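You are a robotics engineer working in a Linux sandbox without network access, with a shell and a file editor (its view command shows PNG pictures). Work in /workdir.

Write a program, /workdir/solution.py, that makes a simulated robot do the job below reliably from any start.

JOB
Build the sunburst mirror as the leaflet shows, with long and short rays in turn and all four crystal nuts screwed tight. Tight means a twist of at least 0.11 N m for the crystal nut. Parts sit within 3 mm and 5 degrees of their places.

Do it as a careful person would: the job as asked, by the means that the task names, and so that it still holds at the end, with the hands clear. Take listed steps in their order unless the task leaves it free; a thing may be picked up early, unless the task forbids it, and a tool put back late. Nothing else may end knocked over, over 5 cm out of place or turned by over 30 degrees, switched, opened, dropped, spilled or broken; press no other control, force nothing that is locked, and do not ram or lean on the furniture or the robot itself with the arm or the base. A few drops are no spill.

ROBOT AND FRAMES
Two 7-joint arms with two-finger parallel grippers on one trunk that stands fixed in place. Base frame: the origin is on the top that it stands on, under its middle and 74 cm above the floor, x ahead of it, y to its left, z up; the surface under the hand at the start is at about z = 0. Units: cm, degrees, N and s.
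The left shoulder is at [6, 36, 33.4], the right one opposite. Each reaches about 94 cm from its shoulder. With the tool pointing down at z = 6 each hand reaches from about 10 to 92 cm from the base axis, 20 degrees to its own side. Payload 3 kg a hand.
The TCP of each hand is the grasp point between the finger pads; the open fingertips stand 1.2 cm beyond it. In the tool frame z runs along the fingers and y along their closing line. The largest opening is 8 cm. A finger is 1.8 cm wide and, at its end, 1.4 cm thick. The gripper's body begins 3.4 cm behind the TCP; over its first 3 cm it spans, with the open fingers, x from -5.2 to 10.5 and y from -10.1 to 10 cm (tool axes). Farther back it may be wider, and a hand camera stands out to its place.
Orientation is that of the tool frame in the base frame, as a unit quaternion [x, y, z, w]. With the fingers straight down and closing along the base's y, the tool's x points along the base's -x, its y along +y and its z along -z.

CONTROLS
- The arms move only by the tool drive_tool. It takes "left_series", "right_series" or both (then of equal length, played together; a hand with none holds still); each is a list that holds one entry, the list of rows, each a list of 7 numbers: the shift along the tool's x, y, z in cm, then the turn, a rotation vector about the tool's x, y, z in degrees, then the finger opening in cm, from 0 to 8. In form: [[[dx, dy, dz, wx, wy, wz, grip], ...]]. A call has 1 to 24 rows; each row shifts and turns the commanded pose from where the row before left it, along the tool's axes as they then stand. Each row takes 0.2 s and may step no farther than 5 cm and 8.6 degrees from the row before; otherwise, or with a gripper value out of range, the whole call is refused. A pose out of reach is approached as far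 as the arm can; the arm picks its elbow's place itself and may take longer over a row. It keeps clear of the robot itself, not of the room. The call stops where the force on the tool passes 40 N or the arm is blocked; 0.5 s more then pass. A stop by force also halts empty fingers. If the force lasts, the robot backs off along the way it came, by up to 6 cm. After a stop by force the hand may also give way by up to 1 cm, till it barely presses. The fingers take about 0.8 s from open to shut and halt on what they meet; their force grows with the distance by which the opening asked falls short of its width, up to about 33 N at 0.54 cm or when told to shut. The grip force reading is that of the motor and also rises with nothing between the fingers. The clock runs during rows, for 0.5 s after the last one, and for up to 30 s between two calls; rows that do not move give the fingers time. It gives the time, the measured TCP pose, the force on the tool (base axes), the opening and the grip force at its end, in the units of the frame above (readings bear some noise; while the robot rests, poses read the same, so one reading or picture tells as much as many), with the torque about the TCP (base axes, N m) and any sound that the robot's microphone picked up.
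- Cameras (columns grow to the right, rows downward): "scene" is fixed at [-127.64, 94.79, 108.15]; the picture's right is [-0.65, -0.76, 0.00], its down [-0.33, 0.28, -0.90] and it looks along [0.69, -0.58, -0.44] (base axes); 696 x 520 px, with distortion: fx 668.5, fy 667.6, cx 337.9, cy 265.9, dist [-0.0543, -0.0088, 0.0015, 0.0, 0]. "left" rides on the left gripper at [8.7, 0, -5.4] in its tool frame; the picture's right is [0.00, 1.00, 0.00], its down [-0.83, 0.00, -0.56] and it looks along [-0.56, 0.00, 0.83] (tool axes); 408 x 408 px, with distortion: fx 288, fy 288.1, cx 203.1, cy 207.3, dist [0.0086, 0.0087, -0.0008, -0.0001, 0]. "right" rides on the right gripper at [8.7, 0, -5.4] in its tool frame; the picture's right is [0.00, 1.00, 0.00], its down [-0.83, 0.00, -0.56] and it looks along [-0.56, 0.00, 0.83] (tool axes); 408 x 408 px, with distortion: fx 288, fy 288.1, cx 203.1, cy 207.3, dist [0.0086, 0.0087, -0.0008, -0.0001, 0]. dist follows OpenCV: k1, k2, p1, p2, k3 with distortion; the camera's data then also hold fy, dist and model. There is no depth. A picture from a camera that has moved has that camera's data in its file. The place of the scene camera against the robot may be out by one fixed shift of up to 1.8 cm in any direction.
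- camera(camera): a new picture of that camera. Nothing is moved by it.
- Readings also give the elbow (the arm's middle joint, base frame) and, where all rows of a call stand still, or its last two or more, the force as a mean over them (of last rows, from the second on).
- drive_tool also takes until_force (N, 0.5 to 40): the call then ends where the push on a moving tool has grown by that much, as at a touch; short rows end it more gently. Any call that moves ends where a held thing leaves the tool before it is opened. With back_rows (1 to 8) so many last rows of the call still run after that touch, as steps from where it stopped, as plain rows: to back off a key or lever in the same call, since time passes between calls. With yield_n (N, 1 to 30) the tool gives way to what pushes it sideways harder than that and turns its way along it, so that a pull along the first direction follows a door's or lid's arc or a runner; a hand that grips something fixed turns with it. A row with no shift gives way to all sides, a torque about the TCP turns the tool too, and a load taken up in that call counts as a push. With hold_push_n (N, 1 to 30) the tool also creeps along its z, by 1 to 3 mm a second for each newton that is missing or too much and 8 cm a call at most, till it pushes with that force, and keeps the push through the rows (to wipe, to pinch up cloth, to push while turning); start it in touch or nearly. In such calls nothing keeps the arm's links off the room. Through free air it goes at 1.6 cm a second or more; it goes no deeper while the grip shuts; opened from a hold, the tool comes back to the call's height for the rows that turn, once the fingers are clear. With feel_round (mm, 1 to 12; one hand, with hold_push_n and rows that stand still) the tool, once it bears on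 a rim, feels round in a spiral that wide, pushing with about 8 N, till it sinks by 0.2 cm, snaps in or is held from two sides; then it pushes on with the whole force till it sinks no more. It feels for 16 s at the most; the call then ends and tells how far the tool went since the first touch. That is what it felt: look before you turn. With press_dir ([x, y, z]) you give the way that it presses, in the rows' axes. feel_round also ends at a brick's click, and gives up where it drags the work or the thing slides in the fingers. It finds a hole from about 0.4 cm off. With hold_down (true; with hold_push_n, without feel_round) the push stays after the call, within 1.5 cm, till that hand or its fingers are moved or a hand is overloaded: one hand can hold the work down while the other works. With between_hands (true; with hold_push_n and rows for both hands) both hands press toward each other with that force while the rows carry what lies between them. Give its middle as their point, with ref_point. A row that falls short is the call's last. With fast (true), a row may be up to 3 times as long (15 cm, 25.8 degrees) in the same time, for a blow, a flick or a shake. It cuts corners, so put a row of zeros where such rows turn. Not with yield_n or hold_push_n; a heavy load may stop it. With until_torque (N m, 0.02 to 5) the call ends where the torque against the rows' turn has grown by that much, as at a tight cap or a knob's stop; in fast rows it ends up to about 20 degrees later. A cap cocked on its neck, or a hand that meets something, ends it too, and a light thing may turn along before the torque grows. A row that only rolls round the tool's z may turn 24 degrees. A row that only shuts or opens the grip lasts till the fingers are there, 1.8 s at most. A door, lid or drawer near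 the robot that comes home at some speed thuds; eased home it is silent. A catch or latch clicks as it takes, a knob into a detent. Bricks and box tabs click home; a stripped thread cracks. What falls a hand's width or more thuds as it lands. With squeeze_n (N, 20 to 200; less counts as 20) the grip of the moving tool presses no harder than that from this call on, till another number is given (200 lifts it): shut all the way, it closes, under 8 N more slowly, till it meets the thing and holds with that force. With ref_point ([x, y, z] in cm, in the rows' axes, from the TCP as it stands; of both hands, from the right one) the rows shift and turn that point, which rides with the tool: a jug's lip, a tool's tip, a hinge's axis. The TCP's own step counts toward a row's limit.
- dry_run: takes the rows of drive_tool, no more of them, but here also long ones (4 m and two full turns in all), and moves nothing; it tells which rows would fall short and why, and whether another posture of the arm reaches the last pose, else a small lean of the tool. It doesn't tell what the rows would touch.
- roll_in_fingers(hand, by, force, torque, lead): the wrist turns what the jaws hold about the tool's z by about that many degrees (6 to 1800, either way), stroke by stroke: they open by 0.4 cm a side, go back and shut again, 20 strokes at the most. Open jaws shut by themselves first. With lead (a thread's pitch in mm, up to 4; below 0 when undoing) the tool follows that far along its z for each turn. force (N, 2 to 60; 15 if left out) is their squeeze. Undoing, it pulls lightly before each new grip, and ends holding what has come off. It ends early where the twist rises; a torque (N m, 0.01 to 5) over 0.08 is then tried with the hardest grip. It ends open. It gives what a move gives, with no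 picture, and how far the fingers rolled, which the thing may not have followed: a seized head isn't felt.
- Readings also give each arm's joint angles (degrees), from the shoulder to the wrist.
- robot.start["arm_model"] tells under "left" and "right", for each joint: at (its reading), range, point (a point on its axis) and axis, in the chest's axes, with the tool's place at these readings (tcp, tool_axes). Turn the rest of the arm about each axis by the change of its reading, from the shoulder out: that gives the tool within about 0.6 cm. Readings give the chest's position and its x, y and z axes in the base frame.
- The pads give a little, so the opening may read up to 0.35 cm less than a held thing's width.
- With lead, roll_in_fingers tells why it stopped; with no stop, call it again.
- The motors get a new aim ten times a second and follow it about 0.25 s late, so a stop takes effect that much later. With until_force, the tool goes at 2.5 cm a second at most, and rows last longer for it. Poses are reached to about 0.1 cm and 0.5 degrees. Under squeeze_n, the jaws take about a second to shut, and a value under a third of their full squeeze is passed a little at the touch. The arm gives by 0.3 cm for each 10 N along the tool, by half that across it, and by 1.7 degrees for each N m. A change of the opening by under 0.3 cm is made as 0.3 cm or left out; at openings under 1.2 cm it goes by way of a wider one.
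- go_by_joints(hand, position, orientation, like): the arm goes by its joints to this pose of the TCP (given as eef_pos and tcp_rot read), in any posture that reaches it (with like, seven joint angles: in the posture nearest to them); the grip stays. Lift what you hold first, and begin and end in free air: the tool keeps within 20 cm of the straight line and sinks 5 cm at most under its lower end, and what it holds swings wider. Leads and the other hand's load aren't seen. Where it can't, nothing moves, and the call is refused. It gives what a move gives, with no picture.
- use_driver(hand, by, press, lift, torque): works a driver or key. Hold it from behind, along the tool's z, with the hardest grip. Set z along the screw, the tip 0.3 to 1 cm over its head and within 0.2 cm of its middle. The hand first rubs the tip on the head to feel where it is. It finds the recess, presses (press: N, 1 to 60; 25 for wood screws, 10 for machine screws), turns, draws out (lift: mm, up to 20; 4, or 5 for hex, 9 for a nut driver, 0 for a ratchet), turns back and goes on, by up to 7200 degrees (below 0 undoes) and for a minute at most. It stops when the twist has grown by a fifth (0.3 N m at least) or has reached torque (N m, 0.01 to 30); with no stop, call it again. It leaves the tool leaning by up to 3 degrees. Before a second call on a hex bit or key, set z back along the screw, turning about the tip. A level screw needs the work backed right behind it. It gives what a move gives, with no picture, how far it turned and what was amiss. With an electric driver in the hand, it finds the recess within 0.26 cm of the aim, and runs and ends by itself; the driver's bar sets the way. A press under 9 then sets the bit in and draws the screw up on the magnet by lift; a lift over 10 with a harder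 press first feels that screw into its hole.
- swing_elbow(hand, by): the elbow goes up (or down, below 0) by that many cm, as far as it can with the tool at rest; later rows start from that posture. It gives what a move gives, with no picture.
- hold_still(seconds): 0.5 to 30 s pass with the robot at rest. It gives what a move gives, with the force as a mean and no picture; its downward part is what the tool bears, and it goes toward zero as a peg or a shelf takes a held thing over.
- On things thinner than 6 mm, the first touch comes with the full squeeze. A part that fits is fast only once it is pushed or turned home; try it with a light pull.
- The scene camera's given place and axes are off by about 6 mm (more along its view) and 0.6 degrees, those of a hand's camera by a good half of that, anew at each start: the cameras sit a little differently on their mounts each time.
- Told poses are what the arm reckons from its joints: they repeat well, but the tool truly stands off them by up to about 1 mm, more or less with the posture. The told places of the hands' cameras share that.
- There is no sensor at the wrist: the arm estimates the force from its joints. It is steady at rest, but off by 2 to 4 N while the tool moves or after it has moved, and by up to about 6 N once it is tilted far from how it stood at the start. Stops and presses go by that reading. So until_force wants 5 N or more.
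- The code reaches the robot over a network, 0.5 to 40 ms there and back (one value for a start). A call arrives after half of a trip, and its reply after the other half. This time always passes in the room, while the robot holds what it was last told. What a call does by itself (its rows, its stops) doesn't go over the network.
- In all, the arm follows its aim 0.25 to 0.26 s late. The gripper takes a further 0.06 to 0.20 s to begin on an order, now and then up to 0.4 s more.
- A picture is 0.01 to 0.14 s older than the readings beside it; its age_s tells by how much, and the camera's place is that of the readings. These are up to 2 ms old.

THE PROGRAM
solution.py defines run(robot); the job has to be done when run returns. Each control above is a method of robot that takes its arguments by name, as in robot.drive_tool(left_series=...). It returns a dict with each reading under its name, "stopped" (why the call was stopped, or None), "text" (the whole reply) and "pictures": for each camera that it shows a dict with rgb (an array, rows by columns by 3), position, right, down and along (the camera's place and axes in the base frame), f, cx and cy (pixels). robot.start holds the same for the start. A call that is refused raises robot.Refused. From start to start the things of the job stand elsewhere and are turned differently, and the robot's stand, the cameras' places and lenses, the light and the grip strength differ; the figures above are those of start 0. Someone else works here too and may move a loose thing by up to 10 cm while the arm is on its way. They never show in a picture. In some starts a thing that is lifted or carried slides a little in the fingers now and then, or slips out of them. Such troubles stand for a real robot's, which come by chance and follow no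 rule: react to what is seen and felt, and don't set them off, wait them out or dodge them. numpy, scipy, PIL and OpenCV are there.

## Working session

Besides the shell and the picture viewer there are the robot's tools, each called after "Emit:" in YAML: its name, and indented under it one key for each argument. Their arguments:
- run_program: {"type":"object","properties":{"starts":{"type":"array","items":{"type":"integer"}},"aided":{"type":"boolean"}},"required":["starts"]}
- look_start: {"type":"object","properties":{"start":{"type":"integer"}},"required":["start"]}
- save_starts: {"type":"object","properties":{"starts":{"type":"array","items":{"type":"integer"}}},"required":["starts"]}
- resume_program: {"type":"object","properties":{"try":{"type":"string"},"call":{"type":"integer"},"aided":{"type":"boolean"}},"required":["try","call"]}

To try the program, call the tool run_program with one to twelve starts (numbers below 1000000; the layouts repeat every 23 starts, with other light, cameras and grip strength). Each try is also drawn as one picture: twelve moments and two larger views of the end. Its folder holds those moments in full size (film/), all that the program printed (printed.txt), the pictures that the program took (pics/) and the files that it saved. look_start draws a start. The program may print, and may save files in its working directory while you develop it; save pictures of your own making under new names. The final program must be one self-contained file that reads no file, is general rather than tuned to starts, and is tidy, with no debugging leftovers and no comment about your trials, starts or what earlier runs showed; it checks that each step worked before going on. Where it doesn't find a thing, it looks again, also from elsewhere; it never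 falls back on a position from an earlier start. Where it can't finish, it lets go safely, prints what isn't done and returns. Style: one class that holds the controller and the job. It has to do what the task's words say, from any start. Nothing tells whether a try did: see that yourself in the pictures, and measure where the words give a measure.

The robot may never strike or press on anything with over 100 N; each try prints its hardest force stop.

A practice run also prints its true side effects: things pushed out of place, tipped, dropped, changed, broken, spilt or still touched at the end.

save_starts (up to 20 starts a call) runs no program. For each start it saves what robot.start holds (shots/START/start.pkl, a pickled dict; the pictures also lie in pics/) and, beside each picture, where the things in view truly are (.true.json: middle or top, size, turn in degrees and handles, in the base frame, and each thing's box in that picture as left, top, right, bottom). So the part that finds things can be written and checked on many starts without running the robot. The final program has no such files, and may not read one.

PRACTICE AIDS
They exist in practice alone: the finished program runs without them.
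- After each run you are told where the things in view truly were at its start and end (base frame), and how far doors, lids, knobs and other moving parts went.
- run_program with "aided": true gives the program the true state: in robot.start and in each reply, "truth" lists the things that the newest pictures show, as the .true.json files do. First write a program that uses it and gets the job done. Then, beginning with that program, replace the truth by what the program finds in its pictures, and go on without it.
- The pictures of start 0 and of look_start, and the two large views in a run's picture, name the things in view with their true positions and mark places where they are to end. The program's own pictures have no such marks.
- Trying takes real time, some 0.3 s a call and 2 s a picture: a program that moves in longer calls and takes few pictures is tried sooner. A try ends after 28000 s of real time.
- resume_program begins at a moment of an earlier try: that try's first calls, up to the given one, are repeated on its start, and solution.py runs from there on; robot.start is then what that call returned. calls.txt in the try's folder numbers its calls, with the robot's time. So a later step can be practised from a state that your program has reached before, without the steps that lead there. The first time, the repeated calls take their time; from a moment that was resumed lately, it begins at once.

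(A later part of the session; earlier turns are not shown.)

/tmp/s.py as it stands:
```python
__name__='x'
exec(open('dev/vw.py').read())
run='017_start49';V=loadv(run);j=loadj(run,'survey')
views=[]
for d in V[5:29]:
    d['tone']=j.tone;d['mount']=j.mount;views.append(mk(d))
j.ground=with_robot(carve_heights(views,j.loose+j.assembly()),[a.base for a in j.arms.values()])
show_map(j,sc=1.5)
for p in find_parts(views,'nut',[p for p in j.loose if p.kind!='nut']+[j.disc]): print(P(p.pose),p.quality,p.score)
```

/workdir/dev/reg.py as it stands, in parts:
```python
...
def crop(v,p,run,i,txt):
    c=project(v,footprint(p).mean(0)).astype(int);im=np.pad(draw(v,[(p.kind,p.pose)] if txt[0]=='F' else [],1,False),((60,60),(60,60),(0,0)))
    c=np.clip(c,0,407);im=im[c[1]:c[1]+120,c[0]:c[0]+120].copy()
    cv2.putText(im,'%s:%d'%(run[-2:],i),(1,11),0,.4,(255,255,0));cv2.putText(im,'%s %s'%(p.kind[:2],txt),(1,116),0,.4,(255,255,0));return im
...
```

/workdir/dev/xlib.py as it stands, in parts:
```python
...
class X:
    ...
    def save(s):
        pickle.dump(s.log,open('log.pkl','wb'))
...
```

Emit:
run_program:
  starts: [248,249,250,251,252,253,254,255,256,257,258,259]

```text
start 248: the program ran to its end; ended at 1837 s after 853 calls; force stops 0; side effects: none; picture: runs/049_start248/film.png
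truly, at the start (base frame, cm): backing disc middle [30.7, -34.2, 1.7], turned -63.0 degrees; long gold ray middle [16.1, -10.0, 0.6], turned 70.0 degrees; short silver ray middle [10.5, -16.5, 0.6], turned 93.0 degrees; long gold ray middle [27.7, -7.4, 0.6], turned 85.0 degrees; short silver ray middle [33.4, -12.4, 0.6], turned 89.0 degrees; long gold ray middle [37.2, -9.2, 0.6], turned 87.0 degrees; short silver ray middle [42.0, -10.6, 0.6], turned 77.0 degrees; long gold ray middle [14.8, -60.8, 0.6], turned -124.0 degrees; short silver ray middle [22.2, -56.7, 0.6], turned -89.0 degrees; long gold ray middle [28.7, -62.0, 0.6], turned -90.0 degrees; short silver ray middle [32.2, -56.9, 0.6], turned -90.0 degrees; long gold ray middle [36.5, -56.1, 0.6], turned -102.0 degrees; short silver ray middle [44.8, -57.6, 0.6], turned -62.0 degrees; gold-rimmed mirror middle [42.1, -75.2, 0.8], turned -88.0 degrees; copper bezel middle [40.9, 8.9, 0.8], turned -75.0 degrees; crystal nut middle [21.7, -64.4, 1.6], turned -111.0 degrees
truly, at the end (base frame, cm): backing disc middle [33.5, 6.5, 1.7], turned -17.0 degrees; long gold ray middle [26.7, 13.9, 1.2], turned 133.0 degrees; short silver ray middle [27.2, 0.7, 1.2], turned -138.0 degrees; long gold ray middle [36.4, 16.1, 1.2], turned 73.0 degrees; short silver ray middle [31.6, 14.8, 1.2], turned 103.0 degrees; long gold ray middle [43.2, 8.7, 1.2], turned 13.0 degrees; short silver ray middle [41.6, 4.0, 1.2], turned -17.0 degrees; long gold ray middle [23.7, 4.1, 1.2], turned -166.0 degrees; short silver ray middle [25.3, 9.0, 1.2], turned 163.0 degrees; long gold ray middle [30.5, -3.1, 1.2], turned -107.0 degrees; short silver ray middle [35.4, -1.9, 1.2], turned -77.0 degrees; long gold ray middle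 [40.3, -0.9, 1.2], turned -47.0 degrees; short silver ray middle [39.7, 12.3, 1.2], turned 43.0 degrees; gold-rimmed mirror middle [33.5, 6.4, 2.6], turned 17.0 degrees; copper bezel middle [33.4, 6.4, 2.9], turned -18.0 degrees; crystal nut middle [27.8, 6.7, 4.1], turned 34.0 degrees

start 249: the program ran to its end; ended at 1738 s after 800 calls; force stops 0; side effects: none; picture: runs/049_start249/film.png
truly, at the start (base frame, cm): backing disc middle [29.0, -29.0, 1.7], turned -100.0 degrees; long gold ray middle [10.0, -15.1, 0.6], turned 62.0 degrees; short silver ray middle [22.1, -10.1, 0.6], turned 116.0 degrees; long gold ray middle [28.6, -6.8, 0.6], turned 86.0 degrees; short silver ray middle [32.2, -9.1, 0.6], turned 90.0 degrees; long gold ray middle [36.9, -7.3, 0.6], turned 83.0 degrees; short silver ray middle [42.2, -6.2, 0.6], turned 110.0 degrees; long gold ray middle [12.7, -52.2, 0.6], turned -96.0 degrees; short silver ray middle [23.6, -58.6, 0.6], turned -95.0 degrees; long gold ray middle [19.1, -51.4, 0.6], turned -85.0 degrees; short silver ray middle [31.3, -62.0, 0.6], turned -102.0 degrees; long gold ray middle [27.1, -53.6, 0.6], turned -91.0 degrees; short silver ray middle [37.7, -50.3, 0.6], turned -59.0 degrees; gold-rimmed mirror middle [41.6, -73.7, 0.8], turned -84.0 degrees; copper bezel middle [33.3, 12.0, 0.8], turned -123.0 degrees; crystal nut middle [12.1, -64.6, 1.6], turned -72.0 degrees
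truly, at the end (base frame, cm): backing disc middle [23.6, 8.3, 1.7], turned -98.0 degrees; long gold ray middle [31.5, 2.1, 1.2], turned -38.0 degrees; short silver ray middle [28.8, 15.1, 1.2], turned 52.0 degrees; long gold ray middle [32.9, 12.1, 1.2], turned 22.0 degrees; short silver ray middle [15.1, 9.5, 1.2], turned 173.0 degrees; long gold ray middle [25.0, 18.3, 1.2], turned 82.0 degrees; short silver ray middle [20.4, 16.2, 1.2], turned 112.0 degrees; long gold ray middle [22.2, -1.7, 1.2], turned -98.0 degrees; short silver ray middle [18.4, 1.6, 1.2], turned -128.0 degrees; long gold ray middle [14.3, 4.5, 1.2], turned -158.0 degrees; short silver ray middle [26.8, 0.4, 1.2], turned -68.0 degrees; long gold ray middle [15.7, 14.6, 1.2], turned 142.0 degrees; short silver ray middle [32.0, 7.2, 1.2], turned -8.0 degrees; gold-rimmed mirror middle [23.7, 8.3, 2.6], turned 24.0 degrees; copper bezel middle [23.6, 8.3, 2.9], turned 171.0 degrees; crystal nut middle [24.3, 2.7, 4.1], turned -90.0 degrees

start 250: the program ran to its end; ended at 1703 s after 795 calls; force stops 0; side effects: none; picture: runs/049_start250/film.png
truly, at the start (base frame, cm): backing disc middle [29.3, 24.9, 1.7], turned -75.0 degrees; long gold ray middle [16.1, 48.9, 0.6], turned 56.0 degrees; short silver ray middle [22.7, 54.2, 0.6], turned 84.0 degrees; long gold ray middle [26.8, 45.3, 0.6], turned 93.0 degrees; short silver ray middle [31.1, 54.6, 0.6], turned 98.0 degrees; long gold ray middle [36.7, 53.6, 0.6], turned 78.0 degrees; short silver ray middle [44.9, 43.9, 0.6], turned 68.0 degrees; long gold ray middle [10.1, 1.0, 0.6], turned -106.0 degrees; short silver ray middle [22.8, 4.7, 0.6], turned -85.0 degrees; long gold ray middle [28.2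, -0.6, 0.6], turned -97.0 degrees; short silver ray middle [32.8, 3.0, 0.6], turned -91.0 degrees; long gold ray middle [37.4, -0.5, 0.6], turned -91.0 degrees; short silver ray middle [41.8, 6.3, 0.6], turned -79.0 degrees; gold-rimmed mirror middle [48.2, -12.6, 0.8], turned -121.0 degrees; crystal nut middle [18.1, -12.3, 1.6], turned -61.0 degrees; crystal nut middle [26.5, -20.7, 1.6], turned -66.0 degrees
truly, at the end (base frame, cm): backing disc middle [44.7, 63.4, 1.7], turned -33.0 degrees; long gold ray middle [34.7, 63.9, 1.2], turned 177.0 degrees; short silver ray middle [52.4, 67.4, 1.2], turned 28.0 degrees; long gold ray middle [50.2, 71.8, 1.2], turned 57.0 degrees; short silver ray middle [51.9, 58.8, 1.2], turned -33.0 degrees; long gold ray middle [54.8, 62.9, 1.2], turned -3.0 degrees; short silver ray middle [45.1, 71.9, 1.2], turned 87.0 degrees; long gold ray middle [39.3, 54.9, 1.2], turned -123.0 degrees; short silver ray middle [37.1, 59.5, 1.2], turned -153.0 degrees; long gold ray middle [40.2, 72.3, 1.2], turned 117.0 degrees; short silver ray middle [37.6, 68.1, 1.2], turned 147.0 degrees; long gold ray middle [49.4, 54.5, 1.2], turned -63.0 degrees; short silver ray middle [44.4, 54.9, 1.2], turned -93.0 degrees; gold-rimmed mirror middle [44.8, 63.4, 2.6], turned -36.0 degrees; copper bezel middle [44.8, 63.4, 2.9], turned -123.0 degrees; crystal nut middle [50.2, 61.7, 4.1], turned -117.0 degrees

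start 251: the program ran to its end; ended at 1779 s after 885 calls; force stops 1, the hardest at 40 N; side effects: none; picture: runs/049_start251/film.png
truly, at the start (base frame, cm): backing disc middle [26.4, 18.1, 1.7], turned -80.0 degrees; short silver ray middle [18.2, 36.3, 0.6], turned 123.0 degrees; long gold ray middle [27.5, 41.8, 0.6], turned 90.0 degrees; short silver ray middle [31.7, 42.4, 0.6], turned 98.0 degrees; long gold ray middle [36.1, 43.6, 0.6], turned 97.0 degrees; short silver ray middle [40.9, 48.5, 0.6], turned 96.0 degrees; long gold ray middle [10.9, -1.0, 0.6], turned -100.0 degrees; short silver ray middle [23.7, -2.4, 0.6], turned -94.0 degrees; long gold ray middle [17.4, -3.3, 0.6], turned -70.0 degrees; short silver ray middle [32.3, -6.1, 0.6], turned -76.0 degrees; long gold ray middle [27.7, -5.5, 0.6], turned -90.0 degrees; short silver ray middle [46.0, 0.2, 0.6], turned -66.0 degrees; gold-rimmed mirror middle [40.7, -17.9, 0.8], turned -93.0 degrees; copper bezel middle [32.2, 66.6, 0.8], turned -104.0 degrees; crystal nut middle [10.9, -16.2, 1.6], turned -60.0 degrees; crystal nut middle [11.1, -24.2, 1.6], turned -120.0 degrees
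truly, at the end (base frame, cm): backing disc middle [39.3, -7.3, 1.7], turned -77.0 degrees; long gold ray middle [32.5, 0.0, 1.2], turned 133.0 degrees; short silver ray middle [31.2, -4.8, 1.2], turned 163.0 degrees; long gold ray middle [29.5, -9.6, 1.2], turned -167.0 degrees; short silver ray middle [33.1, -13.2, 1.2], turned -137.0 degrees; long gold ray middle [49.1, -5.1, 1.2], turned 13.0 degrees; short silver ray middle [37.4, 1.0, 1.2], turned 103.0 degrees; long gold ray middle [42.3, 2.3, 1.2], turned 73.0 degrees; short silver ray middle [45.6, -1.5, 1.2], turned 42.0 degrees; long gold ray middle [46.2, -14.7, 1.2], turned -47.0 degrees; short silver ray middle [47.5, -9.9, 1.2], turned -17.0 degrees; long gold ray middle [36.4, -16.9, 1.2], turned -107.0 degrees; short silver ray middle [41.2, -15.7, 1.2], turned -77.0 degrees; gold-rimmed mirror middle [39.4, -7.5, 2.6], turned -54.0 degrees; copper bezel middle [39.3, -7.4, 2.9], turned -168.0 degrees; crystal nut middle [42.0, -12.4, 4.1], turned -124.0 degrees

start 252: the program ran to its end; ended at 1777 s after 836 calls; force stops 0; side effects: none; picture: runs/049_start252/film.png
truly, at the start (base frame, cm): backing disc middle [30.3, -30.4, 1.7], turned -64.0 degrees; long gold ray middle [7.9, -15.0, 0.6], turned 82.0 degrees; short silver ray middle [15.8, -8.0, 0.6], turned 91.0 degrees; long gold ray middle [27.2, -8.6, 0.6], turned 88.0 degrees; short silver ray middle [31.3, -8.3, 0.6], turned 91.0 degrees; long gold ray middle [36.3, -7.4, 0.6], turned 89.0 degrees; short silver ray middle [39.8, -9.1, 0.6], turned 87.0 degrees; long gold ray middle [15.7, -60.2, 0.6], turned -93.0 degrees; short silver ray middle [22.7, -52.1, 0.6], turned -92.0 degrees; long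 gold ray middle [27.3, -58.8, 0.6], turned -99.0 degrees; short silver ray middle [32.2, -56.2, 0.6], turned -87.0 degrees; long gold ray middle [36.4, -58.9, 0.6], turned -82.0 degrees; short silver ray middle [41.8, -56.3, 0.6], turned -92.0 degrees; gold-rimmed mirror middle [46.1, -73.2, 0.8], turned -104.0 degrees; copper bezel middle [20.5, 9.4, 0.8], turned -69.0 degrees; crystal nut middle [20.1, -65.5, 1.6], turned -114.0 degrees
truly, at the end (base frame, cm): backing disc middle [47.3, 3.2, 1.7], turned -40.0 degrees; long gold ray middle [40.8, -4.4, 1.2], turned -130.0 degrees; short silver ray middle [40.7, 8.8, 1.2], turned 140.0 degrees; long gold ray middle [53.7, 11.0, 1.2], turned 50.0 degrees; short silver ray middle [55.3, 6.1, 1.2], turned 19.0 degrees; long gold ray middle [43.8, 12.7, 1.2], turned 110.0 degrees; short silver ray middle [48.8, 11.7, 1.2], turned 80.0 degrees; long gold ray middle [37.4, 5.0, 1.2], turned 170.0 degrees; short silver ray middle [39.3, 0.3, 1.2], turned -160.0 degrees; long gold ray middle [50.7, -6.3, 1.2], turned -70.0 degrees; short silver ray middle [53.8, -2.3, 1.2], turned -40.0 degrees; long gold ray middle [57.1, 1.5, 1.2], turned -10.0 degrees; short silver ray middle [45.7, -5.2, 1.2], turned -101.0 degrees; gold-rimmed mirror middle [47.4, 3.3, 2.6], turned -57.0 degrees; copper bezel middle [47.3, 3.2, 2.9], turned -130.0 degrees; crystal nut middle [42.1, 5.6, 4.1], turned 0.0 degrees

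start 253: the program ran to its end; ended at 1855 s after 865 calls; force stops 0; side effects: none; picture: runs/049_start253/film.png
truly, at the start (base frame, cm): backing disc middle [28.7, -44.5, 1.7], turned -92.0 degrees; long gold ray middle [17.9, -26.0, 0.6], turned 106.0 degrees; short silver ray middle [23.9, -16.4, 0.6], turned 81.0 degrees; long gold ray middle [28.1, -17.4, 0.6], turned 94.0 degrees; short silver ray middle [33.3, -22.8, 0.6], turned 91.0 degrees; long gold ray middle [37.6, -18.9, 0.6], turned 88.0 degrees; short silver ray middle [43.0, -30.3, 0.6], turned 97.0 degrees; long gold ray middle [15.0, -58.8, 0.6], turned -95.0 degrees; short silver ray middle [20.9, -62.8, 0.6], turned -85.0 degrees; long gold ray middle [26.7, -65.4, 0.6], turned -93.0 degrees; short silver ray middle [30.4, -62.4, 0.6], turned -86.0 degrees; long gold ray middle [36.4, -68.5, 0.6], turned -97.0 degrees; short silver ray middle [41.5, -66.5, 0.6], turned -84.0 degrees; gold-rimmed mirror middle [36.7, -85.5, 0.8], turned -112.0 degrees; copper bezel middle [27.0, 0.4, 0.8], turned -57.0 degrees; crystal nut middle [28.8, -74.8, 1.6], turned -54.0 degrees
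truly, at the end (base frame, cm): backing disc middle [29.1, -1.4, 1.7], turned -106.0 degrees; long gold ray middle [38.7, -4.1, 1.2], turned -16.0 degrees; short silver ray middle [26.7, -9.6, 1.2], turned -107.0 degrees; long gold ray middle [26.8, 8.4, 1.2], turned 103.0 degrees; short silver ray middle [23.2, 4.8, 1.2], turned 134.0 degrees; long gold ray middle [36.4, 5.6, 1.2], turned 43.0 degrees; short silver ray middle [31.5, 6.9, 1.2], turned 73.0 degrees; long gold ray middle [19.5, 1.4, 1.2], turned 164.0 degrees; short silver ray middle [20.8, -3.4, 1.2], turned -166.0 degrees; long gold ray middle [21.8, -8.3, 1.2], turned -136.0 degrees; short silver ray middle [37.4, 0.7, 1.2], turned 14.0 degrees; long gold ray middle [31.5, -11.1, 1.2], turned -77.0 degrees; short silver ray middle [35.0, -7.6, 1.2], turned -47.0 degrees; gold-rimmed mirror middle [29.1, -1.3, 2.6], turned -13.0 degrees; copper bezel middle [29.1, -1.2, 2.9], turned -16.0 degrees; crystal nut middle [29.2, 4.3, 4.1], turned 34.0 degrees

start 254: the program ran to its end; ended at 1792 s after 787 calls; force stops 0; side effects: none; picture: runs/049_start254/film.png
truly, at the start (base frame, cm): backing disc middle [25.9, -29.7, 1.7], turned -63.0 degrees; short silver ray middle [21.9, -4.8, 0.6], turned 90.0 degrees; long gold ray middle [27.8, -8.6, 0.6], turned 92.0 degrees; short silver ray middle [31.6, -8.2, 0.6], turned 91.0 degrees; long gold ray middle [36.6, -7.0, 0.6], turned 99.0 degrees; short silver ray middle [41.6, -9.5, 0.6], turned 89.0 degrees; long gold ray middle [12.9, -59.6, 0.6], turned -94.0 degrees; short silver ray middle [23.3, -51.6, 0.6], turned -92.0 degrees; long gold ray middle [28.1, -60.5, 0.6], turned -99.0 degrees; short silver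 ray middle [32.6, -53.7, 0.6], turned -90.0 degrees; long gold ray middle [36.3, -61.5, 0.6], turned -95.0 degrees; short silver ray middle [41.8, -58.9, 0.6], turned -83.0 degrees; gold-rimmed mirror middle [46.6, -73.9, 0.8], turned -80.0 degrees; copper bezel middle [30.5, 13.7, 0.8], turned -113.0 degrees; crystal nut middle [19.0, -60.0, 1.6], turned -122.0 degrees; crystal nut middle [26.8, -80.4, 1.6], turned -91.0 degrees
truly, at the end (base frame, cm): backing disc middle [46.0, 4.5, 1.7], turned -44.0 degrees; long gold ray middle [36.2, 7.0, 1.2], turned 166.0 degrees; short silver ray middle [48.2, 12.8, 1.2], turned 75.0 degrees; long gold ray middle [43.4, 14.2, 1.2], turned 105.0 degrees; short silver ray middle [54.2, 6.8, 1.2], turned 15.0 degrees; long gold ray middle [53.0, 11.7, 1.2], turned 46.0 degrees; short silver ray middle [39.9, 10.5, 1.2], turned 136.0 degrees; long gold ray middle [39.0, -2.6, 1.2], turned -134.0 degrees; short silver ray middle [37.8, 2.2, 1.2], turned -164.0 degrees; long gold ray middle [55.7, 2.0, 1.2], turned -14.0 degrees; short silver ray middle [52.1, -1.5, 1.2], turned -44.0 degrees; long gold ray middle [48.7, -5.1, 1.2], turned -74.0 degrees; short silver ray middle [43.8, -3.7, 1.2], turned -105.0 degrees; gold-rimmed mirror middle [46.0, 4.5, 2.6], turned -9.0 degrees; copper bezel middle [46.0, 4.6, 2.9], turned -134.0 degrees; crystal nut middle [50.9, 1.7, 4.1], turned -90.0 degrees

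start 255: the program ran to its end; ended at 1893 s after 881 calls; force stops 0; side effects: none; picture: runs/049_start255/film.png
truly, at the start (base frame, cm): backing disc middle [26.1, -35.0, 1.7], turned -121.0 degrees; long gold ray middle [16.0, -10.4, 0.6], turned 104.0 degrees; short silver ray middle [21.5, -12.7, 0.6], turned 99.0 degrees; long gold ray middle [27.2, -7.0, 0.6], turned 97.0 degrees; short silver ray middle [32.1, -10.4, 0.6], turned 95.0 degrees; long gold ray middle [36.4, -11.2, 0.6], turned 98.0 degrees; short silver ray middle [49.4, -10.0, 0.6], turned 79.0 degrees; long gold ray middle [8.0, -57.6, 0.6], turned -111.0 degrees; short silver ray middle [22.5, -55.6, 0.6], turned -83.0 degrees; long gold ray middle [26.9, -60.1, 0.6], turned -90.0 degrees; short silver ray middle [30.9, -57.3, 0.6], turned -79.0 degrees; long gold ray middle [37.2, -57.2, 0.6], turned -94.0 degrees; short silver ray middle [41.2, -56.9, 0.6], turned -90.0 degrees; gold-rimmed mirror middle [38.6, -73.1, 0.8], turned -118.0 degrees; copper bezel middle [26.1, 12.4, 0.8], turned -112.0 degrees; crystal nut middle [21.5, -71.0, 1.6], turned -90.0 degrees
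truly, at the end (base frame, cm): backing disc middle [30.4, -2.5, 1.7], turned -112.0 degrees; long gold ray middle [24.2, 5.5, 1.2], turned 128.0 degrees; short silver ray middle [37.1, 2.7, 1.2], turned 38.0 degrees; long gold ray middle [40.3, -1.2, 1.2], turned 7.0 degrees; short silver ray middle [29.2, 5.9, 1.2], turned 98.0 degrees; long gold ray middle [34.2, 6.8, 1.2], turned 68.0 degrees; short silver ray middle [22.5, 0.7, 1.2], turned 158.0 degrees; long gold ray middle [26.6, -11.8, 1.2], turned -112.0 degrees; short silver ray middle [31.5, -11.0, 1.2], turned -83.0 degrees; long gold ray middle [20.4, -3.8, 1.2], turned -172.0 degrees; short silver ray middle [38.3, -5.7, 1.2], turned -22.0 degrees; long gold ray middle [36.5, -10.4, 1.2], turned -52.0 degrees; short silver ray middle [23.6, -7.7, 1.2], turned -143.0 degrees; gold-rimmed mirror middle [30.5, -2.5, 2.6], turned -23.0 degrees; copper bezel middle [30.5, -2.6, 2.9], turned -112.0 degrees; crystal nut middle [31.1, 3.2, 4.1], turned 72.0 degrees

start 256: the program ran to its end; ended at 1868 s after 859 calls; force stops 0; side effects: none; picture: runs/049_start256/film.png
truly, at the start (base frame, cm): backing disc middle [30.9, -39.6, 1.7], turned -91.0 degrees; long gold ray middle [15.9, -19.0, 0.6], turned 76.0 degrees; short silver ray middle [22.4, -20.8, 0.6], turned 75.0 degrees; long gold ray middle [27.5, -18.7, 0.6], turned 84.0 degrees; short silver ray middle [32.5, -16.0, 0.6], turned 95.0 degrees; long gold ray middle [37.0, -19.3, 0.6], turned 92.0 degrees; short silver ray middle [41.8, -19.2, 0.6], turned 69.0 degrees; long gold ray middle [12.0, -68.8, 0.6], turned -104.0 degrees; short silver ray middle [16.8, -68.6, 0.6], turned -89.0 degrees; long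 gold ray middle [27.2, -60.1, 0.6], turned -91.0 degrees; short silver ray middle [30.9, -57.0, 0.6], turned -92.0 degrees; long gold ray middle [36.7, -64.2, 0.6], turned -86.0 degrees; short silver ray middle [41.3, -63.4, 0.6], turned -104.0 degrees; gold-rimmed mirror middle [43.0, -83.6, 0.8], turned -76.0 degrees; copper bezel middle [30.9, -2.1, 0.8], turned -85.0 degrees; crystal nut middle [11.5, -80.9, 1.6], turned -94.0 degrees
truly, at the end (base frame, cm): backing disc middle [41.1, -3.7, 1.7], turned -121.0 degrees; long gold ray middle [35.8, -12.3, 1.2], turned -121.0 degrees; short silver ray middle [40.9, -12.2, 1.2], turned -91.0 degrees; long gold ray middle [51.1, -3.8, 1.2], turned -1.0 degrees; short silver ray middle [41.3, 4.9, 1.2], turned 88.0 degrees; long gold ray middle [46.3, 4.9, 1.2], turned 59.0 degrees; short silver ray middle [48.6, 0.4, 1.2], turned 28.0 degrees; long gold ray middle [36.3, 5.2, 1.2], turned 118.0 degrees; short silver ray middle [33.8, 0.8, 1.2], turned 148.0 degrees; long gold ray middle [31.0, -3.5, 1.2], turned 179.0 degrees; short silver ray middle [48.4, -8.1, 1.2], turned -31.0 degrees; long gold ray middle [45.9, -12.4, 1.2], turned -61.0 degrees; short silver ray middle [33.6, -7.8, 1.2], turned -151.0 degrees; gold-rimmed mirror middle [41.1, -3.6, 2.6], turned 3.0 degrees; copper bezel middle [41.1, -3.8, 2.9], turned -121.0 degrees; crystal nut middle [46.5, -5.3, 4.1], turned -127.0 degrees

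start 257: the program ran to its end; ended at 1890 s after 913 calls; force stops 2, the hardest at 76 N; side effects: none; picture: runs/049_start257/film.png
truly, at the start (base frame, cm): backing disc middle [23.9, -34.9, 1.7], turned -86.0 degrees; short silver ray middle [25.0, -17.6, 0.6], turned 84.0 degrees; long gold ray middle [28.9, -9.1, 0.6], turned 92.0 degrees; short silver ray middle [34.5, -16.9, 0.6], turned 112.0 degrees; long gold ray middle [37.3, -4.9, 0.6], turned 87.0 degrees; short silver ray middle [42.9, -11.6, 0.6], turned 73.0 degrees; long gold ray middle [12.6, -57.1, 0.6], turned -122.0 degrees; short silver ray middle [22.8, -57.1, 0.6], turned -65.0 degrees; long gold ray middle [28.6, -60.5, 0.6], turned -84.0 degrees; short silver ray middle [32.2, -56.9, 0.6], turned -90.0 degrees; long gold ray middle [36.3, -58.3, 0.6], turned -80.0 degrees; short silver ray middle [41.2, -56.9, 0.6], turned -90.0 degrees; gold-rimmed mirror middle [36.2, -75.5, 0.8], turned -82.0 degrees; copper bezel middle [21.5, 8.3, 0.8], turned -80.0 degrees; crystal nut middle [7.5, -66.2, 1.6], turned -86.0 degrees; crystal nut middle [16.0, -68.9, 1.6], turned -82.0 degrees
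truly, at the end (base frame, cm): backing disc middle [46.6, -2.7, 1.7], turned -47.0 degrees; long gold ray middle [37.0, 0.3, 1.2], turned 163.0 degrees; short silver ray middle [55.1, -0.7, 1.2], turned 13.0 degrees; long gold ray middle [54.0, 4.2, 1.2], turned 43.0 degrees; short silver ray middle [40.8, 3.5, 1.2], turned 133.0 degrees; long gold ray middle [56.2, -5.6, 1.2], turned -17.0 degrees; short silver ray middle [49.2, 5.5, 1.2], turned 73.0 degrees; long gold ray middle [39.3, -9.5, 1.2], turned -137.0 degrees; short silver ray middle [38.2, -4.6, 1.2], turned -167.0 degrees; long gold ray middle [44.4, 7.1, 1.2], turned 103.0 degrees; short silver ray middle [52.4, -8.9, 1.2], turned -47.0 degrees; long gold ray middle [48.9, -12.4, 1.2], turned -77.0 degrees; short silver ray middle [44.1, -10.8, 1.2], turned -107.0 degrees; gold-rimmed mirror middle [46.6, -2.7, 2.6], turned -14.0 degrees; copper bezel middle [46.6, -2.7, 2.9], turned -137.0 degrees; crystal nut middle [43.6, -7.5, 4.1], turned -156.0 degrees

start 258: the program ran to its end; ended at 1718 s after 802 calls; force stops 0; side effects: none; picture: runs/049_start258/film.png
truly, at the start (base frame, cm): backing disc middle [30.1, -30.3, 1.7], turned -84.0 degrees; long gold ray middle [28.8, -8.0, 0.6], turned 87.0 degrees; short silver ray middle [35.8, -8.1, 0.6], turned 96.0 degrees; long gold ray middle [47.1, -11.9, 0.6], turned 67.0 degrees; short silver ray middle [41.5, -5.7, 0.6], turned 91.0 degrees; long gold ray middle [15.4, -55.9, 0.6], turned -59.0 degrees; short silver ray middle [22.4, -60.5, 0.6], turned -99.0 degrees; long gold ray middle [26.5, -51.9, 0.6], turned -90.0 degrees; short silver ray middle [31.2, -54.2, 0.6], turned -97.0 degrees; long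 gold ray middle [37.3, -57.8, 0.6], turned -91.0 degrees; short silver ray middle [43.2, -50.4, 0.6], turned -93.0 degrees; gold-rimmed mirror middle [36.5, -72.4, 0.8], turned -98.0 degrees; copper bezel middle [23.5, 9.0, 0.8], turned -97.0 degrees; crystal nut middle [6.8, -65.1, 1.6], turned -128.0 degrees; crystal nut middle [19.2, -81.0, 1.6], turned -60.0 degrees; crystal nut middle [16.9, -71.0, 1.6], turned -127.0 degrees
truly, at the end (base frame, cm): backing disc middle [45.4, -6.2, 1.7], turned -46.0 degrees; long gold ray middle [38.2, -13.1, 1.2], turned -136.0 degrees; short silver ray middle [51.4, -12.4, 1.2], turned -45.0 degrees; long gold ray middle [52.6, 0.8, 1.2], turned 44.0 degrees; short silver ray middle [47.7, 2.0, 1.2], turned 75.0 degrees; long gold ray middle [55.1, -9.0, 1.2], turned -16.0 degrees; short silver ray middle [53.7, -4.1, 1.2], turned 14.0 degrees; long gold ray middle [35.8, -3.4, 1.2], turned 164.0 degrees; short silver ray middle [37.1, -8.2, 1.2], turned -166.0 degrees; long gold ray middle [43.0, 3.6, 1.2], turned 104.0 degrees; short silver ray middle [39.5, 0.0, 1.2], turned 133.0 degrees; long gold ray middle [47.8, -15.9, 1.2], turned -77.0 degrees; short silver ray middle [43.0, -14.4, 1.2], turned -106.0 degrees; gold-rimmed mirror middle [45.4, -6.2, 2.6], turned -28.0 degrees; copper bezel middle [45.4, -6.2, 2.9], turned -137.0 degrees; crystal nut middle [50.3, -9.1, 4.1], turned -99.0 degrees

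start 259: the program ran to its end; ended at 1891 s after 852 calls; force stops 0; side effects: none; picture: runs/049_start259/film.png
truly, at the start (base frame, cm): backing disc middle [25.2, -33.5, 1.7], turned -76.0 degrees; long gold ray middle [15.5, -9.1, 0.6], turned 127.0 degrees; short silver ray middle [23.1, -12.2, 0.6], turned 86.0 degrees; long gold ray middle [27.7, -11.6, 0.6], turned 88.0 degrees; short silver ray middle [32.0, -10.6, 0.6], turned 93.0 degrees; long gold ray middle [37.0, -11.1, 0.6], turned 97.0 degrees; short silver ray middle [27.6, -57.1, 0.6], turned -71.0 degrees; long gold ray middle [16.2, -57.7, 0.6], turned -80.0 degrees; short silver ray middle [32.2, -56.9, 0.6], turned -90.0 degrees; long gold ray middle [35.9, -54.7, 0.6], turned -84.0 degrees; short silver ray middle [40.1, -52.7, 0.6], turned -98.0 degrees; gold-rimmed mirror middle [35.4, -74.4, 0.8], turned -97.0 degrees; copper bezel middle [41.8, 10.9, 0.8], turned -96.0 degrees; crystal nut middle [23.2, -64.5, 1.6], turned -88.0 degrees; crystal nut middle [24.0, -76.9, 1.6], turned -89.0 degrees; sunburst leaflet middle [55.4, -35.2, 13.3], turned -94.0 degrees
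truly, at the end (base frame, cm): backing disc middle [41.5, 5.6, 1.7], turned -36.0 degrees; long gold ray middle [31.6, 6.6, 1.2], turned 174.0 degrees; short silver ray middle [34.7, 10.6, 1.2], turned 143.0 degrees; long gold ray middle [37.5, 14.8, 1.2], turned 114.0 degrees; short silver ray middle [49.4, 9.0, 1.2], turned 23.0 degrees; long gold ray middle [47.5, 13.6, 1.2], turned 54.0 degrees; short silver ray middle [42.4, 14.0, 1.2], turned 84.0 degrees; long gold ray middle [35.6, -2.6, 1.2], turned -126.0 degrees; short silver ray middle [33.7, 2.1, 1.2], turned -156.0 degrees; long gold ray middle [51.6, 4.5, 1.2], turned -6.0 degrees; short silver ray middle [48.4, 0.5, 1.2], turned -36.0 degrees; long gold ray middle [45.6, -3.7, 1.2], turned -66.0 degrees; short silver ray middle [40.6, -2.9, 1.2], turned -97.0 degrees; gold-rimmed mirror middle [41.5, 5.5, 2.6], turned -13.0 degrees; copper bezel middle [41.4, 5.5, 2.9], turned -36.0 degrees; crystal nut middle [39.5, 0.2, 4.1], turned 161.0 degrees
```

```bash
cd /workdir; for d in runs/049_*; do echo "$d: $(cat $d/printed.txt | head -3)"; done; cat ev.py | head -40; head -5 runs/049_start257/calls.txt; tail -30 runs/049_start257/calls.txt; ls runs/049_start257 runs/049_start257/film; ls runs/049_start257/pics | head -5
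```

```text
runs/049_start248: 
runs/049_start249: 
runs/049_start250: 
runs/049_start251: 
runs/049_start252: 
runs/049_start253: 
runs/049_start254: 
runs/049_start255: 
runs/049_start256: 
runs/049_start257: 
runs/049_start258: 
runs/049_start259: 
"""short event list of a run: only the unusual things"""
import sys,re
for r in sys.argv[1:]:
    print('==',r);out=[]
    for l in open(f'runs/{r}/dev.log'):
        l=re.sub(' +',' ',l.strip());t=l.split(' ')[0]
        m=re.match(r'[\d.]+ (<?\w+)(.*)',l)
        if m and m[1] in('park','search','draw_out','slide_disc','find_disc','survey','rise','free_up','add','tighten','turn_over'):
            out.append(m[1][:5]+('' if m[1]!='add' else m[2][1])+'@%d'%float(t))
        elif m and m[1][0]=='<' and m[2].startswith(' False') and m[1] not in('<pick','<line_up'): out.append('!'+m[1][1:8])
        elif 'passed its limit' in l: out.append('F'+re.search(r'limit at (\d+)',l)[1])
        elif 'blocked' in l: out.append('BLK')
    print(re.sub(r'(add\w@\d+ )(?:add\w@\d+ )+(add\w@\d+)',r'\1.. \2',' '.join(out)))
1 1.1 s drive_tool
2 2.1 s drive_tool
3 4.1 s go_by_joints
4 7.3 s go_by_joints
5 7.3 s camera
884 1818.8 s drive_tool
885 1819.9 s hold_still
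886 1831.2 s roll_in_fingers
887 1832.3 s drive_tool
888 1832.3 s dry_run
889 1833.5 s drive_tool
890 1833.5 s camera
891 1834.8 s drive_tool
892 1836.9 s drive_tool
893 1838.0 s hold_still
894 1850.2 s roll_in_fingers
895 1851.3 s drive_tool
896 1851.3 s dry_run
897 1853.1 s drive_tool
898 1853.1 s camera
899 1854.4 s drive_tool
900 1856.5 s drive_tool
901 1857.5 s hold_still
902 1868.6 s roll_in_fingers
903 1869.7 s drive_tool
904 1869.7 s dry_run
905 1870.9 s drive_tool
906 1870.9 s camera
907 1872.2 s drive_tool
908 1874.4 s drive_tool
909 1875.4 s hold_still
910 1886.5 s roll_in_fingers
911 1887.6 s drive_tool
912 1887.7 s dry_run
913 1889.8 s drive_tool
runs/049_start257:
calls.txt
film
film.png
pics
printed.txt
solution.py

runs/049_start257/film:
00_0s.png
01_48s.png
02_104s.png
03_158s.png
04_248s.png
05_388s.png
06_597s.png
07_798s.png
08_1019s.png
09_1220s.png
10_1530s.png
11_1890s.png
000_left.json
000_left.png
000_right.json
000_right.png
000_scene.json
```

```bash
cd /workdir && cat > dev/ends.py <<'E'
import sys,glob
from PIL import Image,ImageDraw
ds=sorted(glob.glob('runs/%s_*'%sys.argv[1]))
im0=Image.open(ds[0]+'/film.png');print(im0.size)
W=Image.new('RGB',(4*408,3*408))
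for i,d in enumerate(ds):
    f=sorted(glob.glob(d+'/pics/*.png'))[-1]
    im=Image.open(f).convert('RGB');ImageDraw.Draw(im).text((5,5),d[-3:],fill=(255,0,0))
    W.paste(im,(i%4*408,i//4*408))
W.save('v/a.png')
E
python dev/ends.py 049
```

```text
(1280, 1000)
```

View /workdir/v/a.png

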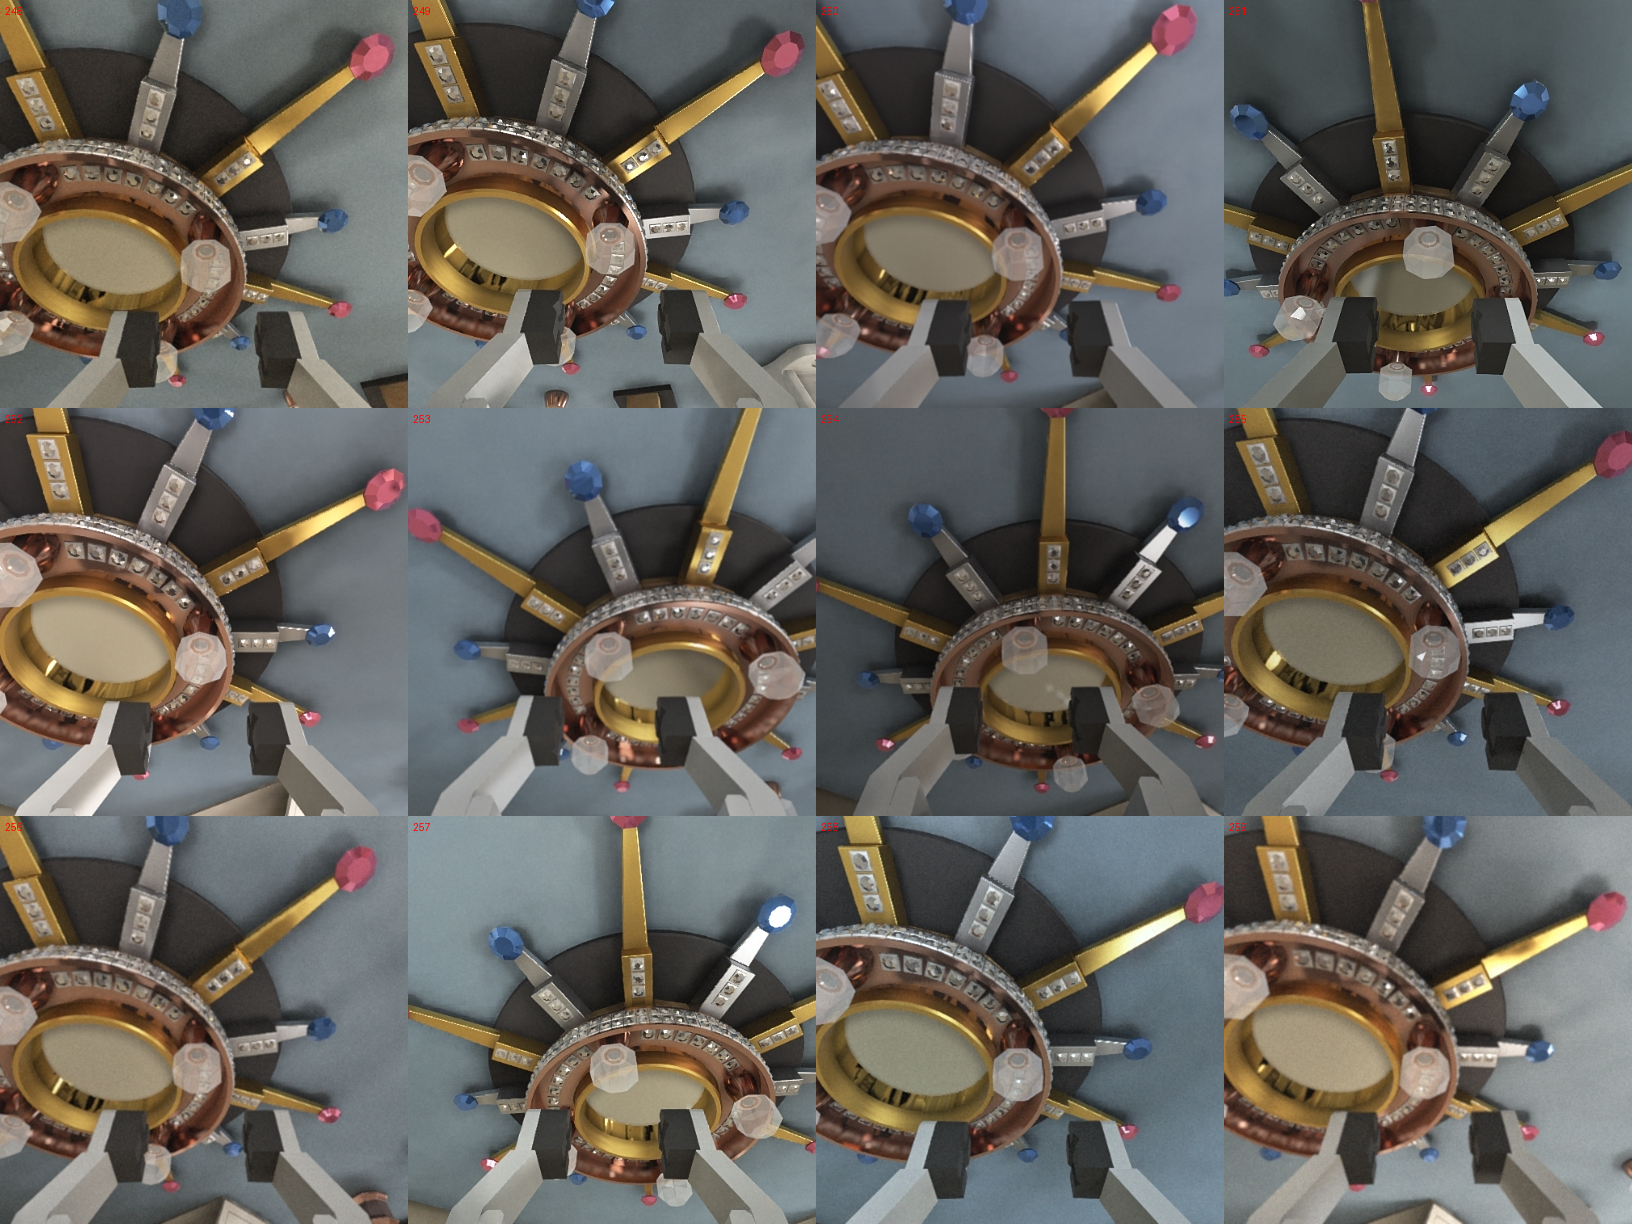

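View /workdir/runs/049_start257/film.png

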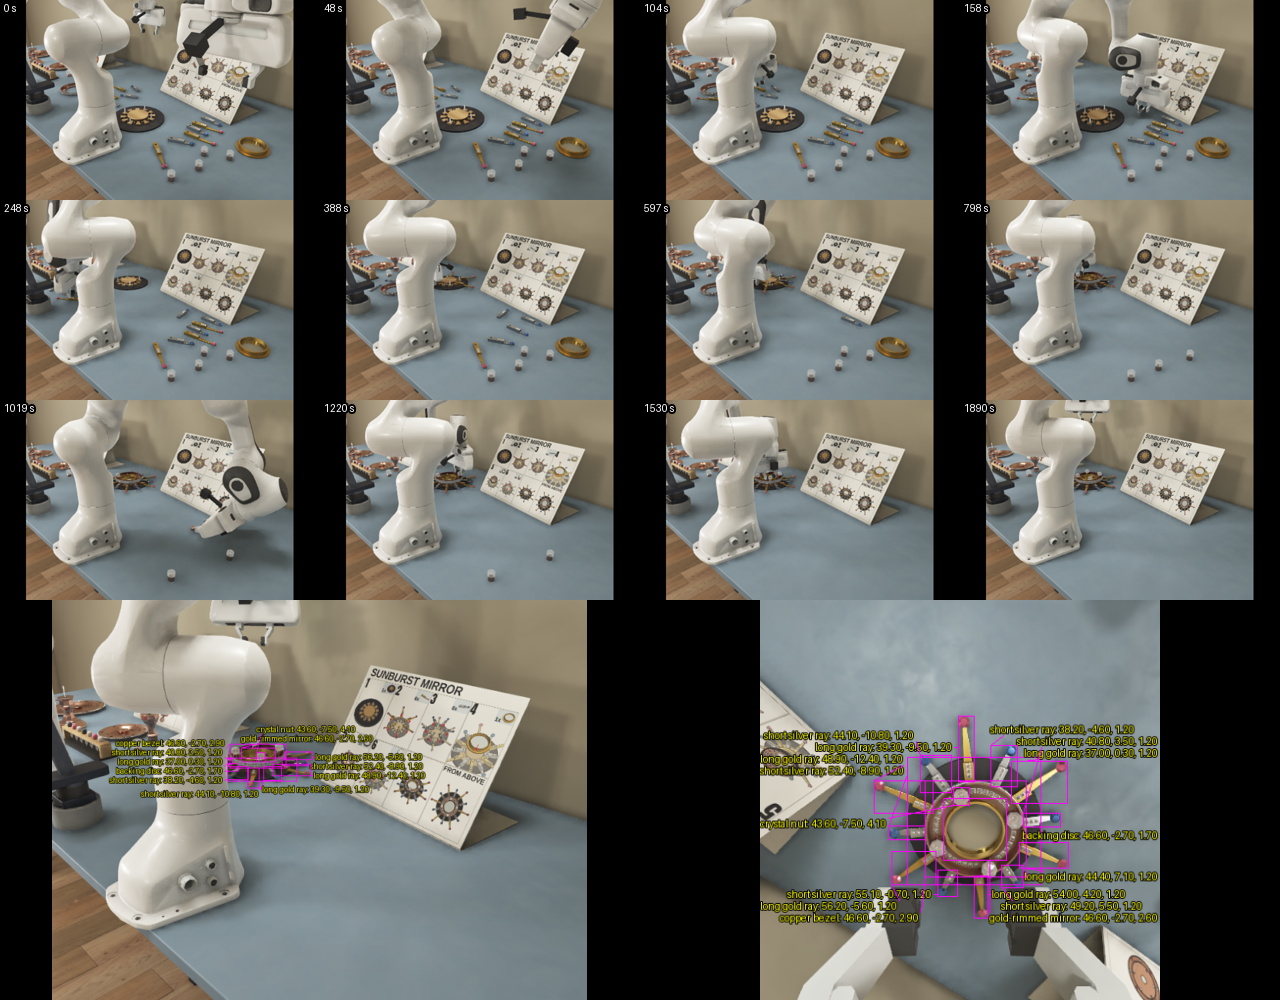

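```bash
cd /workdir && cat > dev/ends.py <<'E'
import sys,glob
from PIL import Image,ImageDraw
ds=sorted(glob.glob('runs/%s_*'%sys.argv[1]))
W=Image.new('RGB',(4*400,3*400))
for i,d in enumerate(ds):
    im=Image.open(d+'/film.png').convert('RGB').crop((760,600,1160,1000));ImageDraw.Draw(im).text((5,5),d[-3:],fill=(255,0,0))
    W.paste(im,(i%4*400,i//4*400))
W.save('v/a.png')
E
python dev/ends.py 049; cat runs/049_start257/pics/010_right.json 2>/dev/null | head -c 700; ls runs/049_start257/pics | wc -l; ls runs/049_start257/pics | sed -n 7,14p; cat build.py
```

```text
356
006_right.json
006_right.png
012_right.json
012_right.png
015_right.json
015_right.png
019_right.json
019_right.png
import sys,glob,base64,zlib
s=''.join(open(f).read() for f in sorted(glob.glob('src/[a-z]_*.py')))
if len(sys.argv)>1:
    s+='\n\nimport base64,zlib\nRESUME=%s\n'%('zlib.decompress(base64.b64decode(%r))'%base64.b64encode(zlib.compress(open(sys.argv[2],'rb').read())) if len(sys.argv)>2 else None)
    s+="TRACED='survey search find_disc calibrate_close recognise free_up clear_away pick park draw_out slide_disc choose_spot put_in line_up add rise check_seated turn_nut tighten turn_to roll_over dismiss close_on search_around take_strays inspect measure_held sink'.split()\n"
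    s+=open('dev/wrap.py').read()+open('dev/%s.py'%sys.argv[1]).read()
open('solution.py','w').write(s);compile(s,'solution.py','exec')
```

View /workdir/v/a.png

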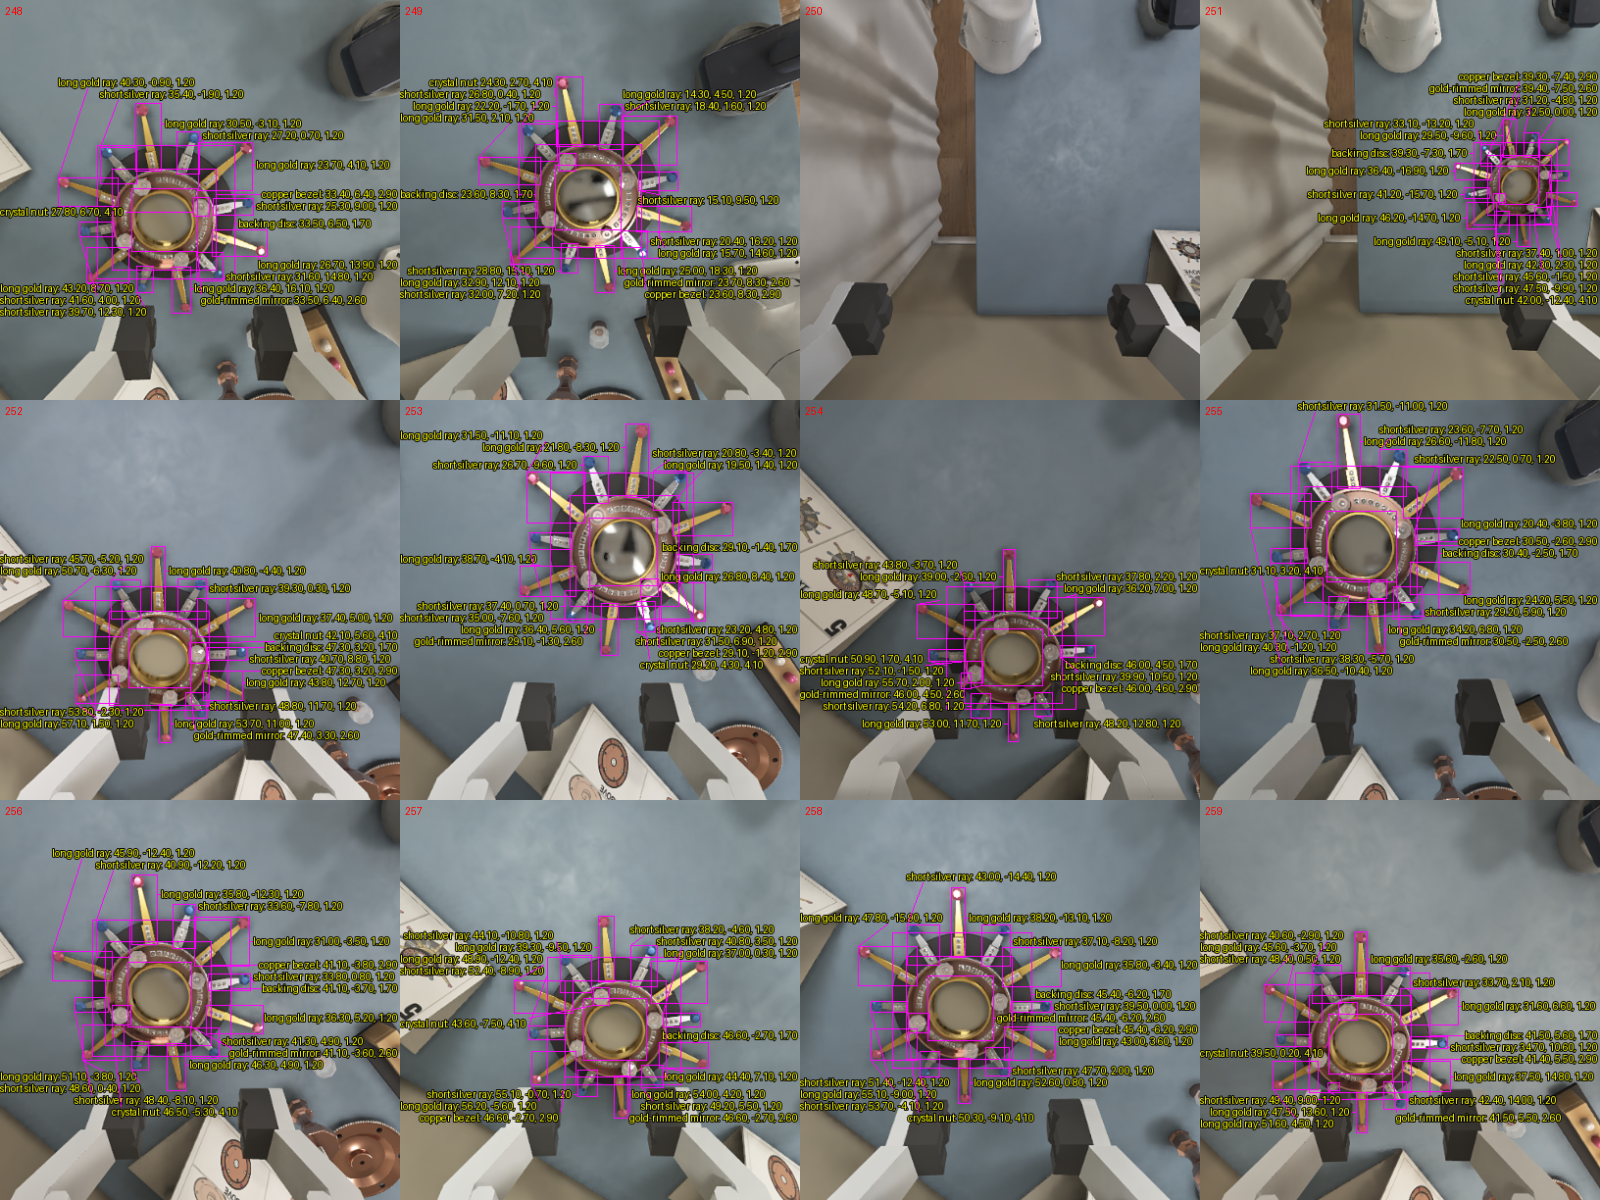

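```bash
cd /workdir && cp solution.py /tmp/solution_049.py && python build.py m5
```

```text
(no output)
```

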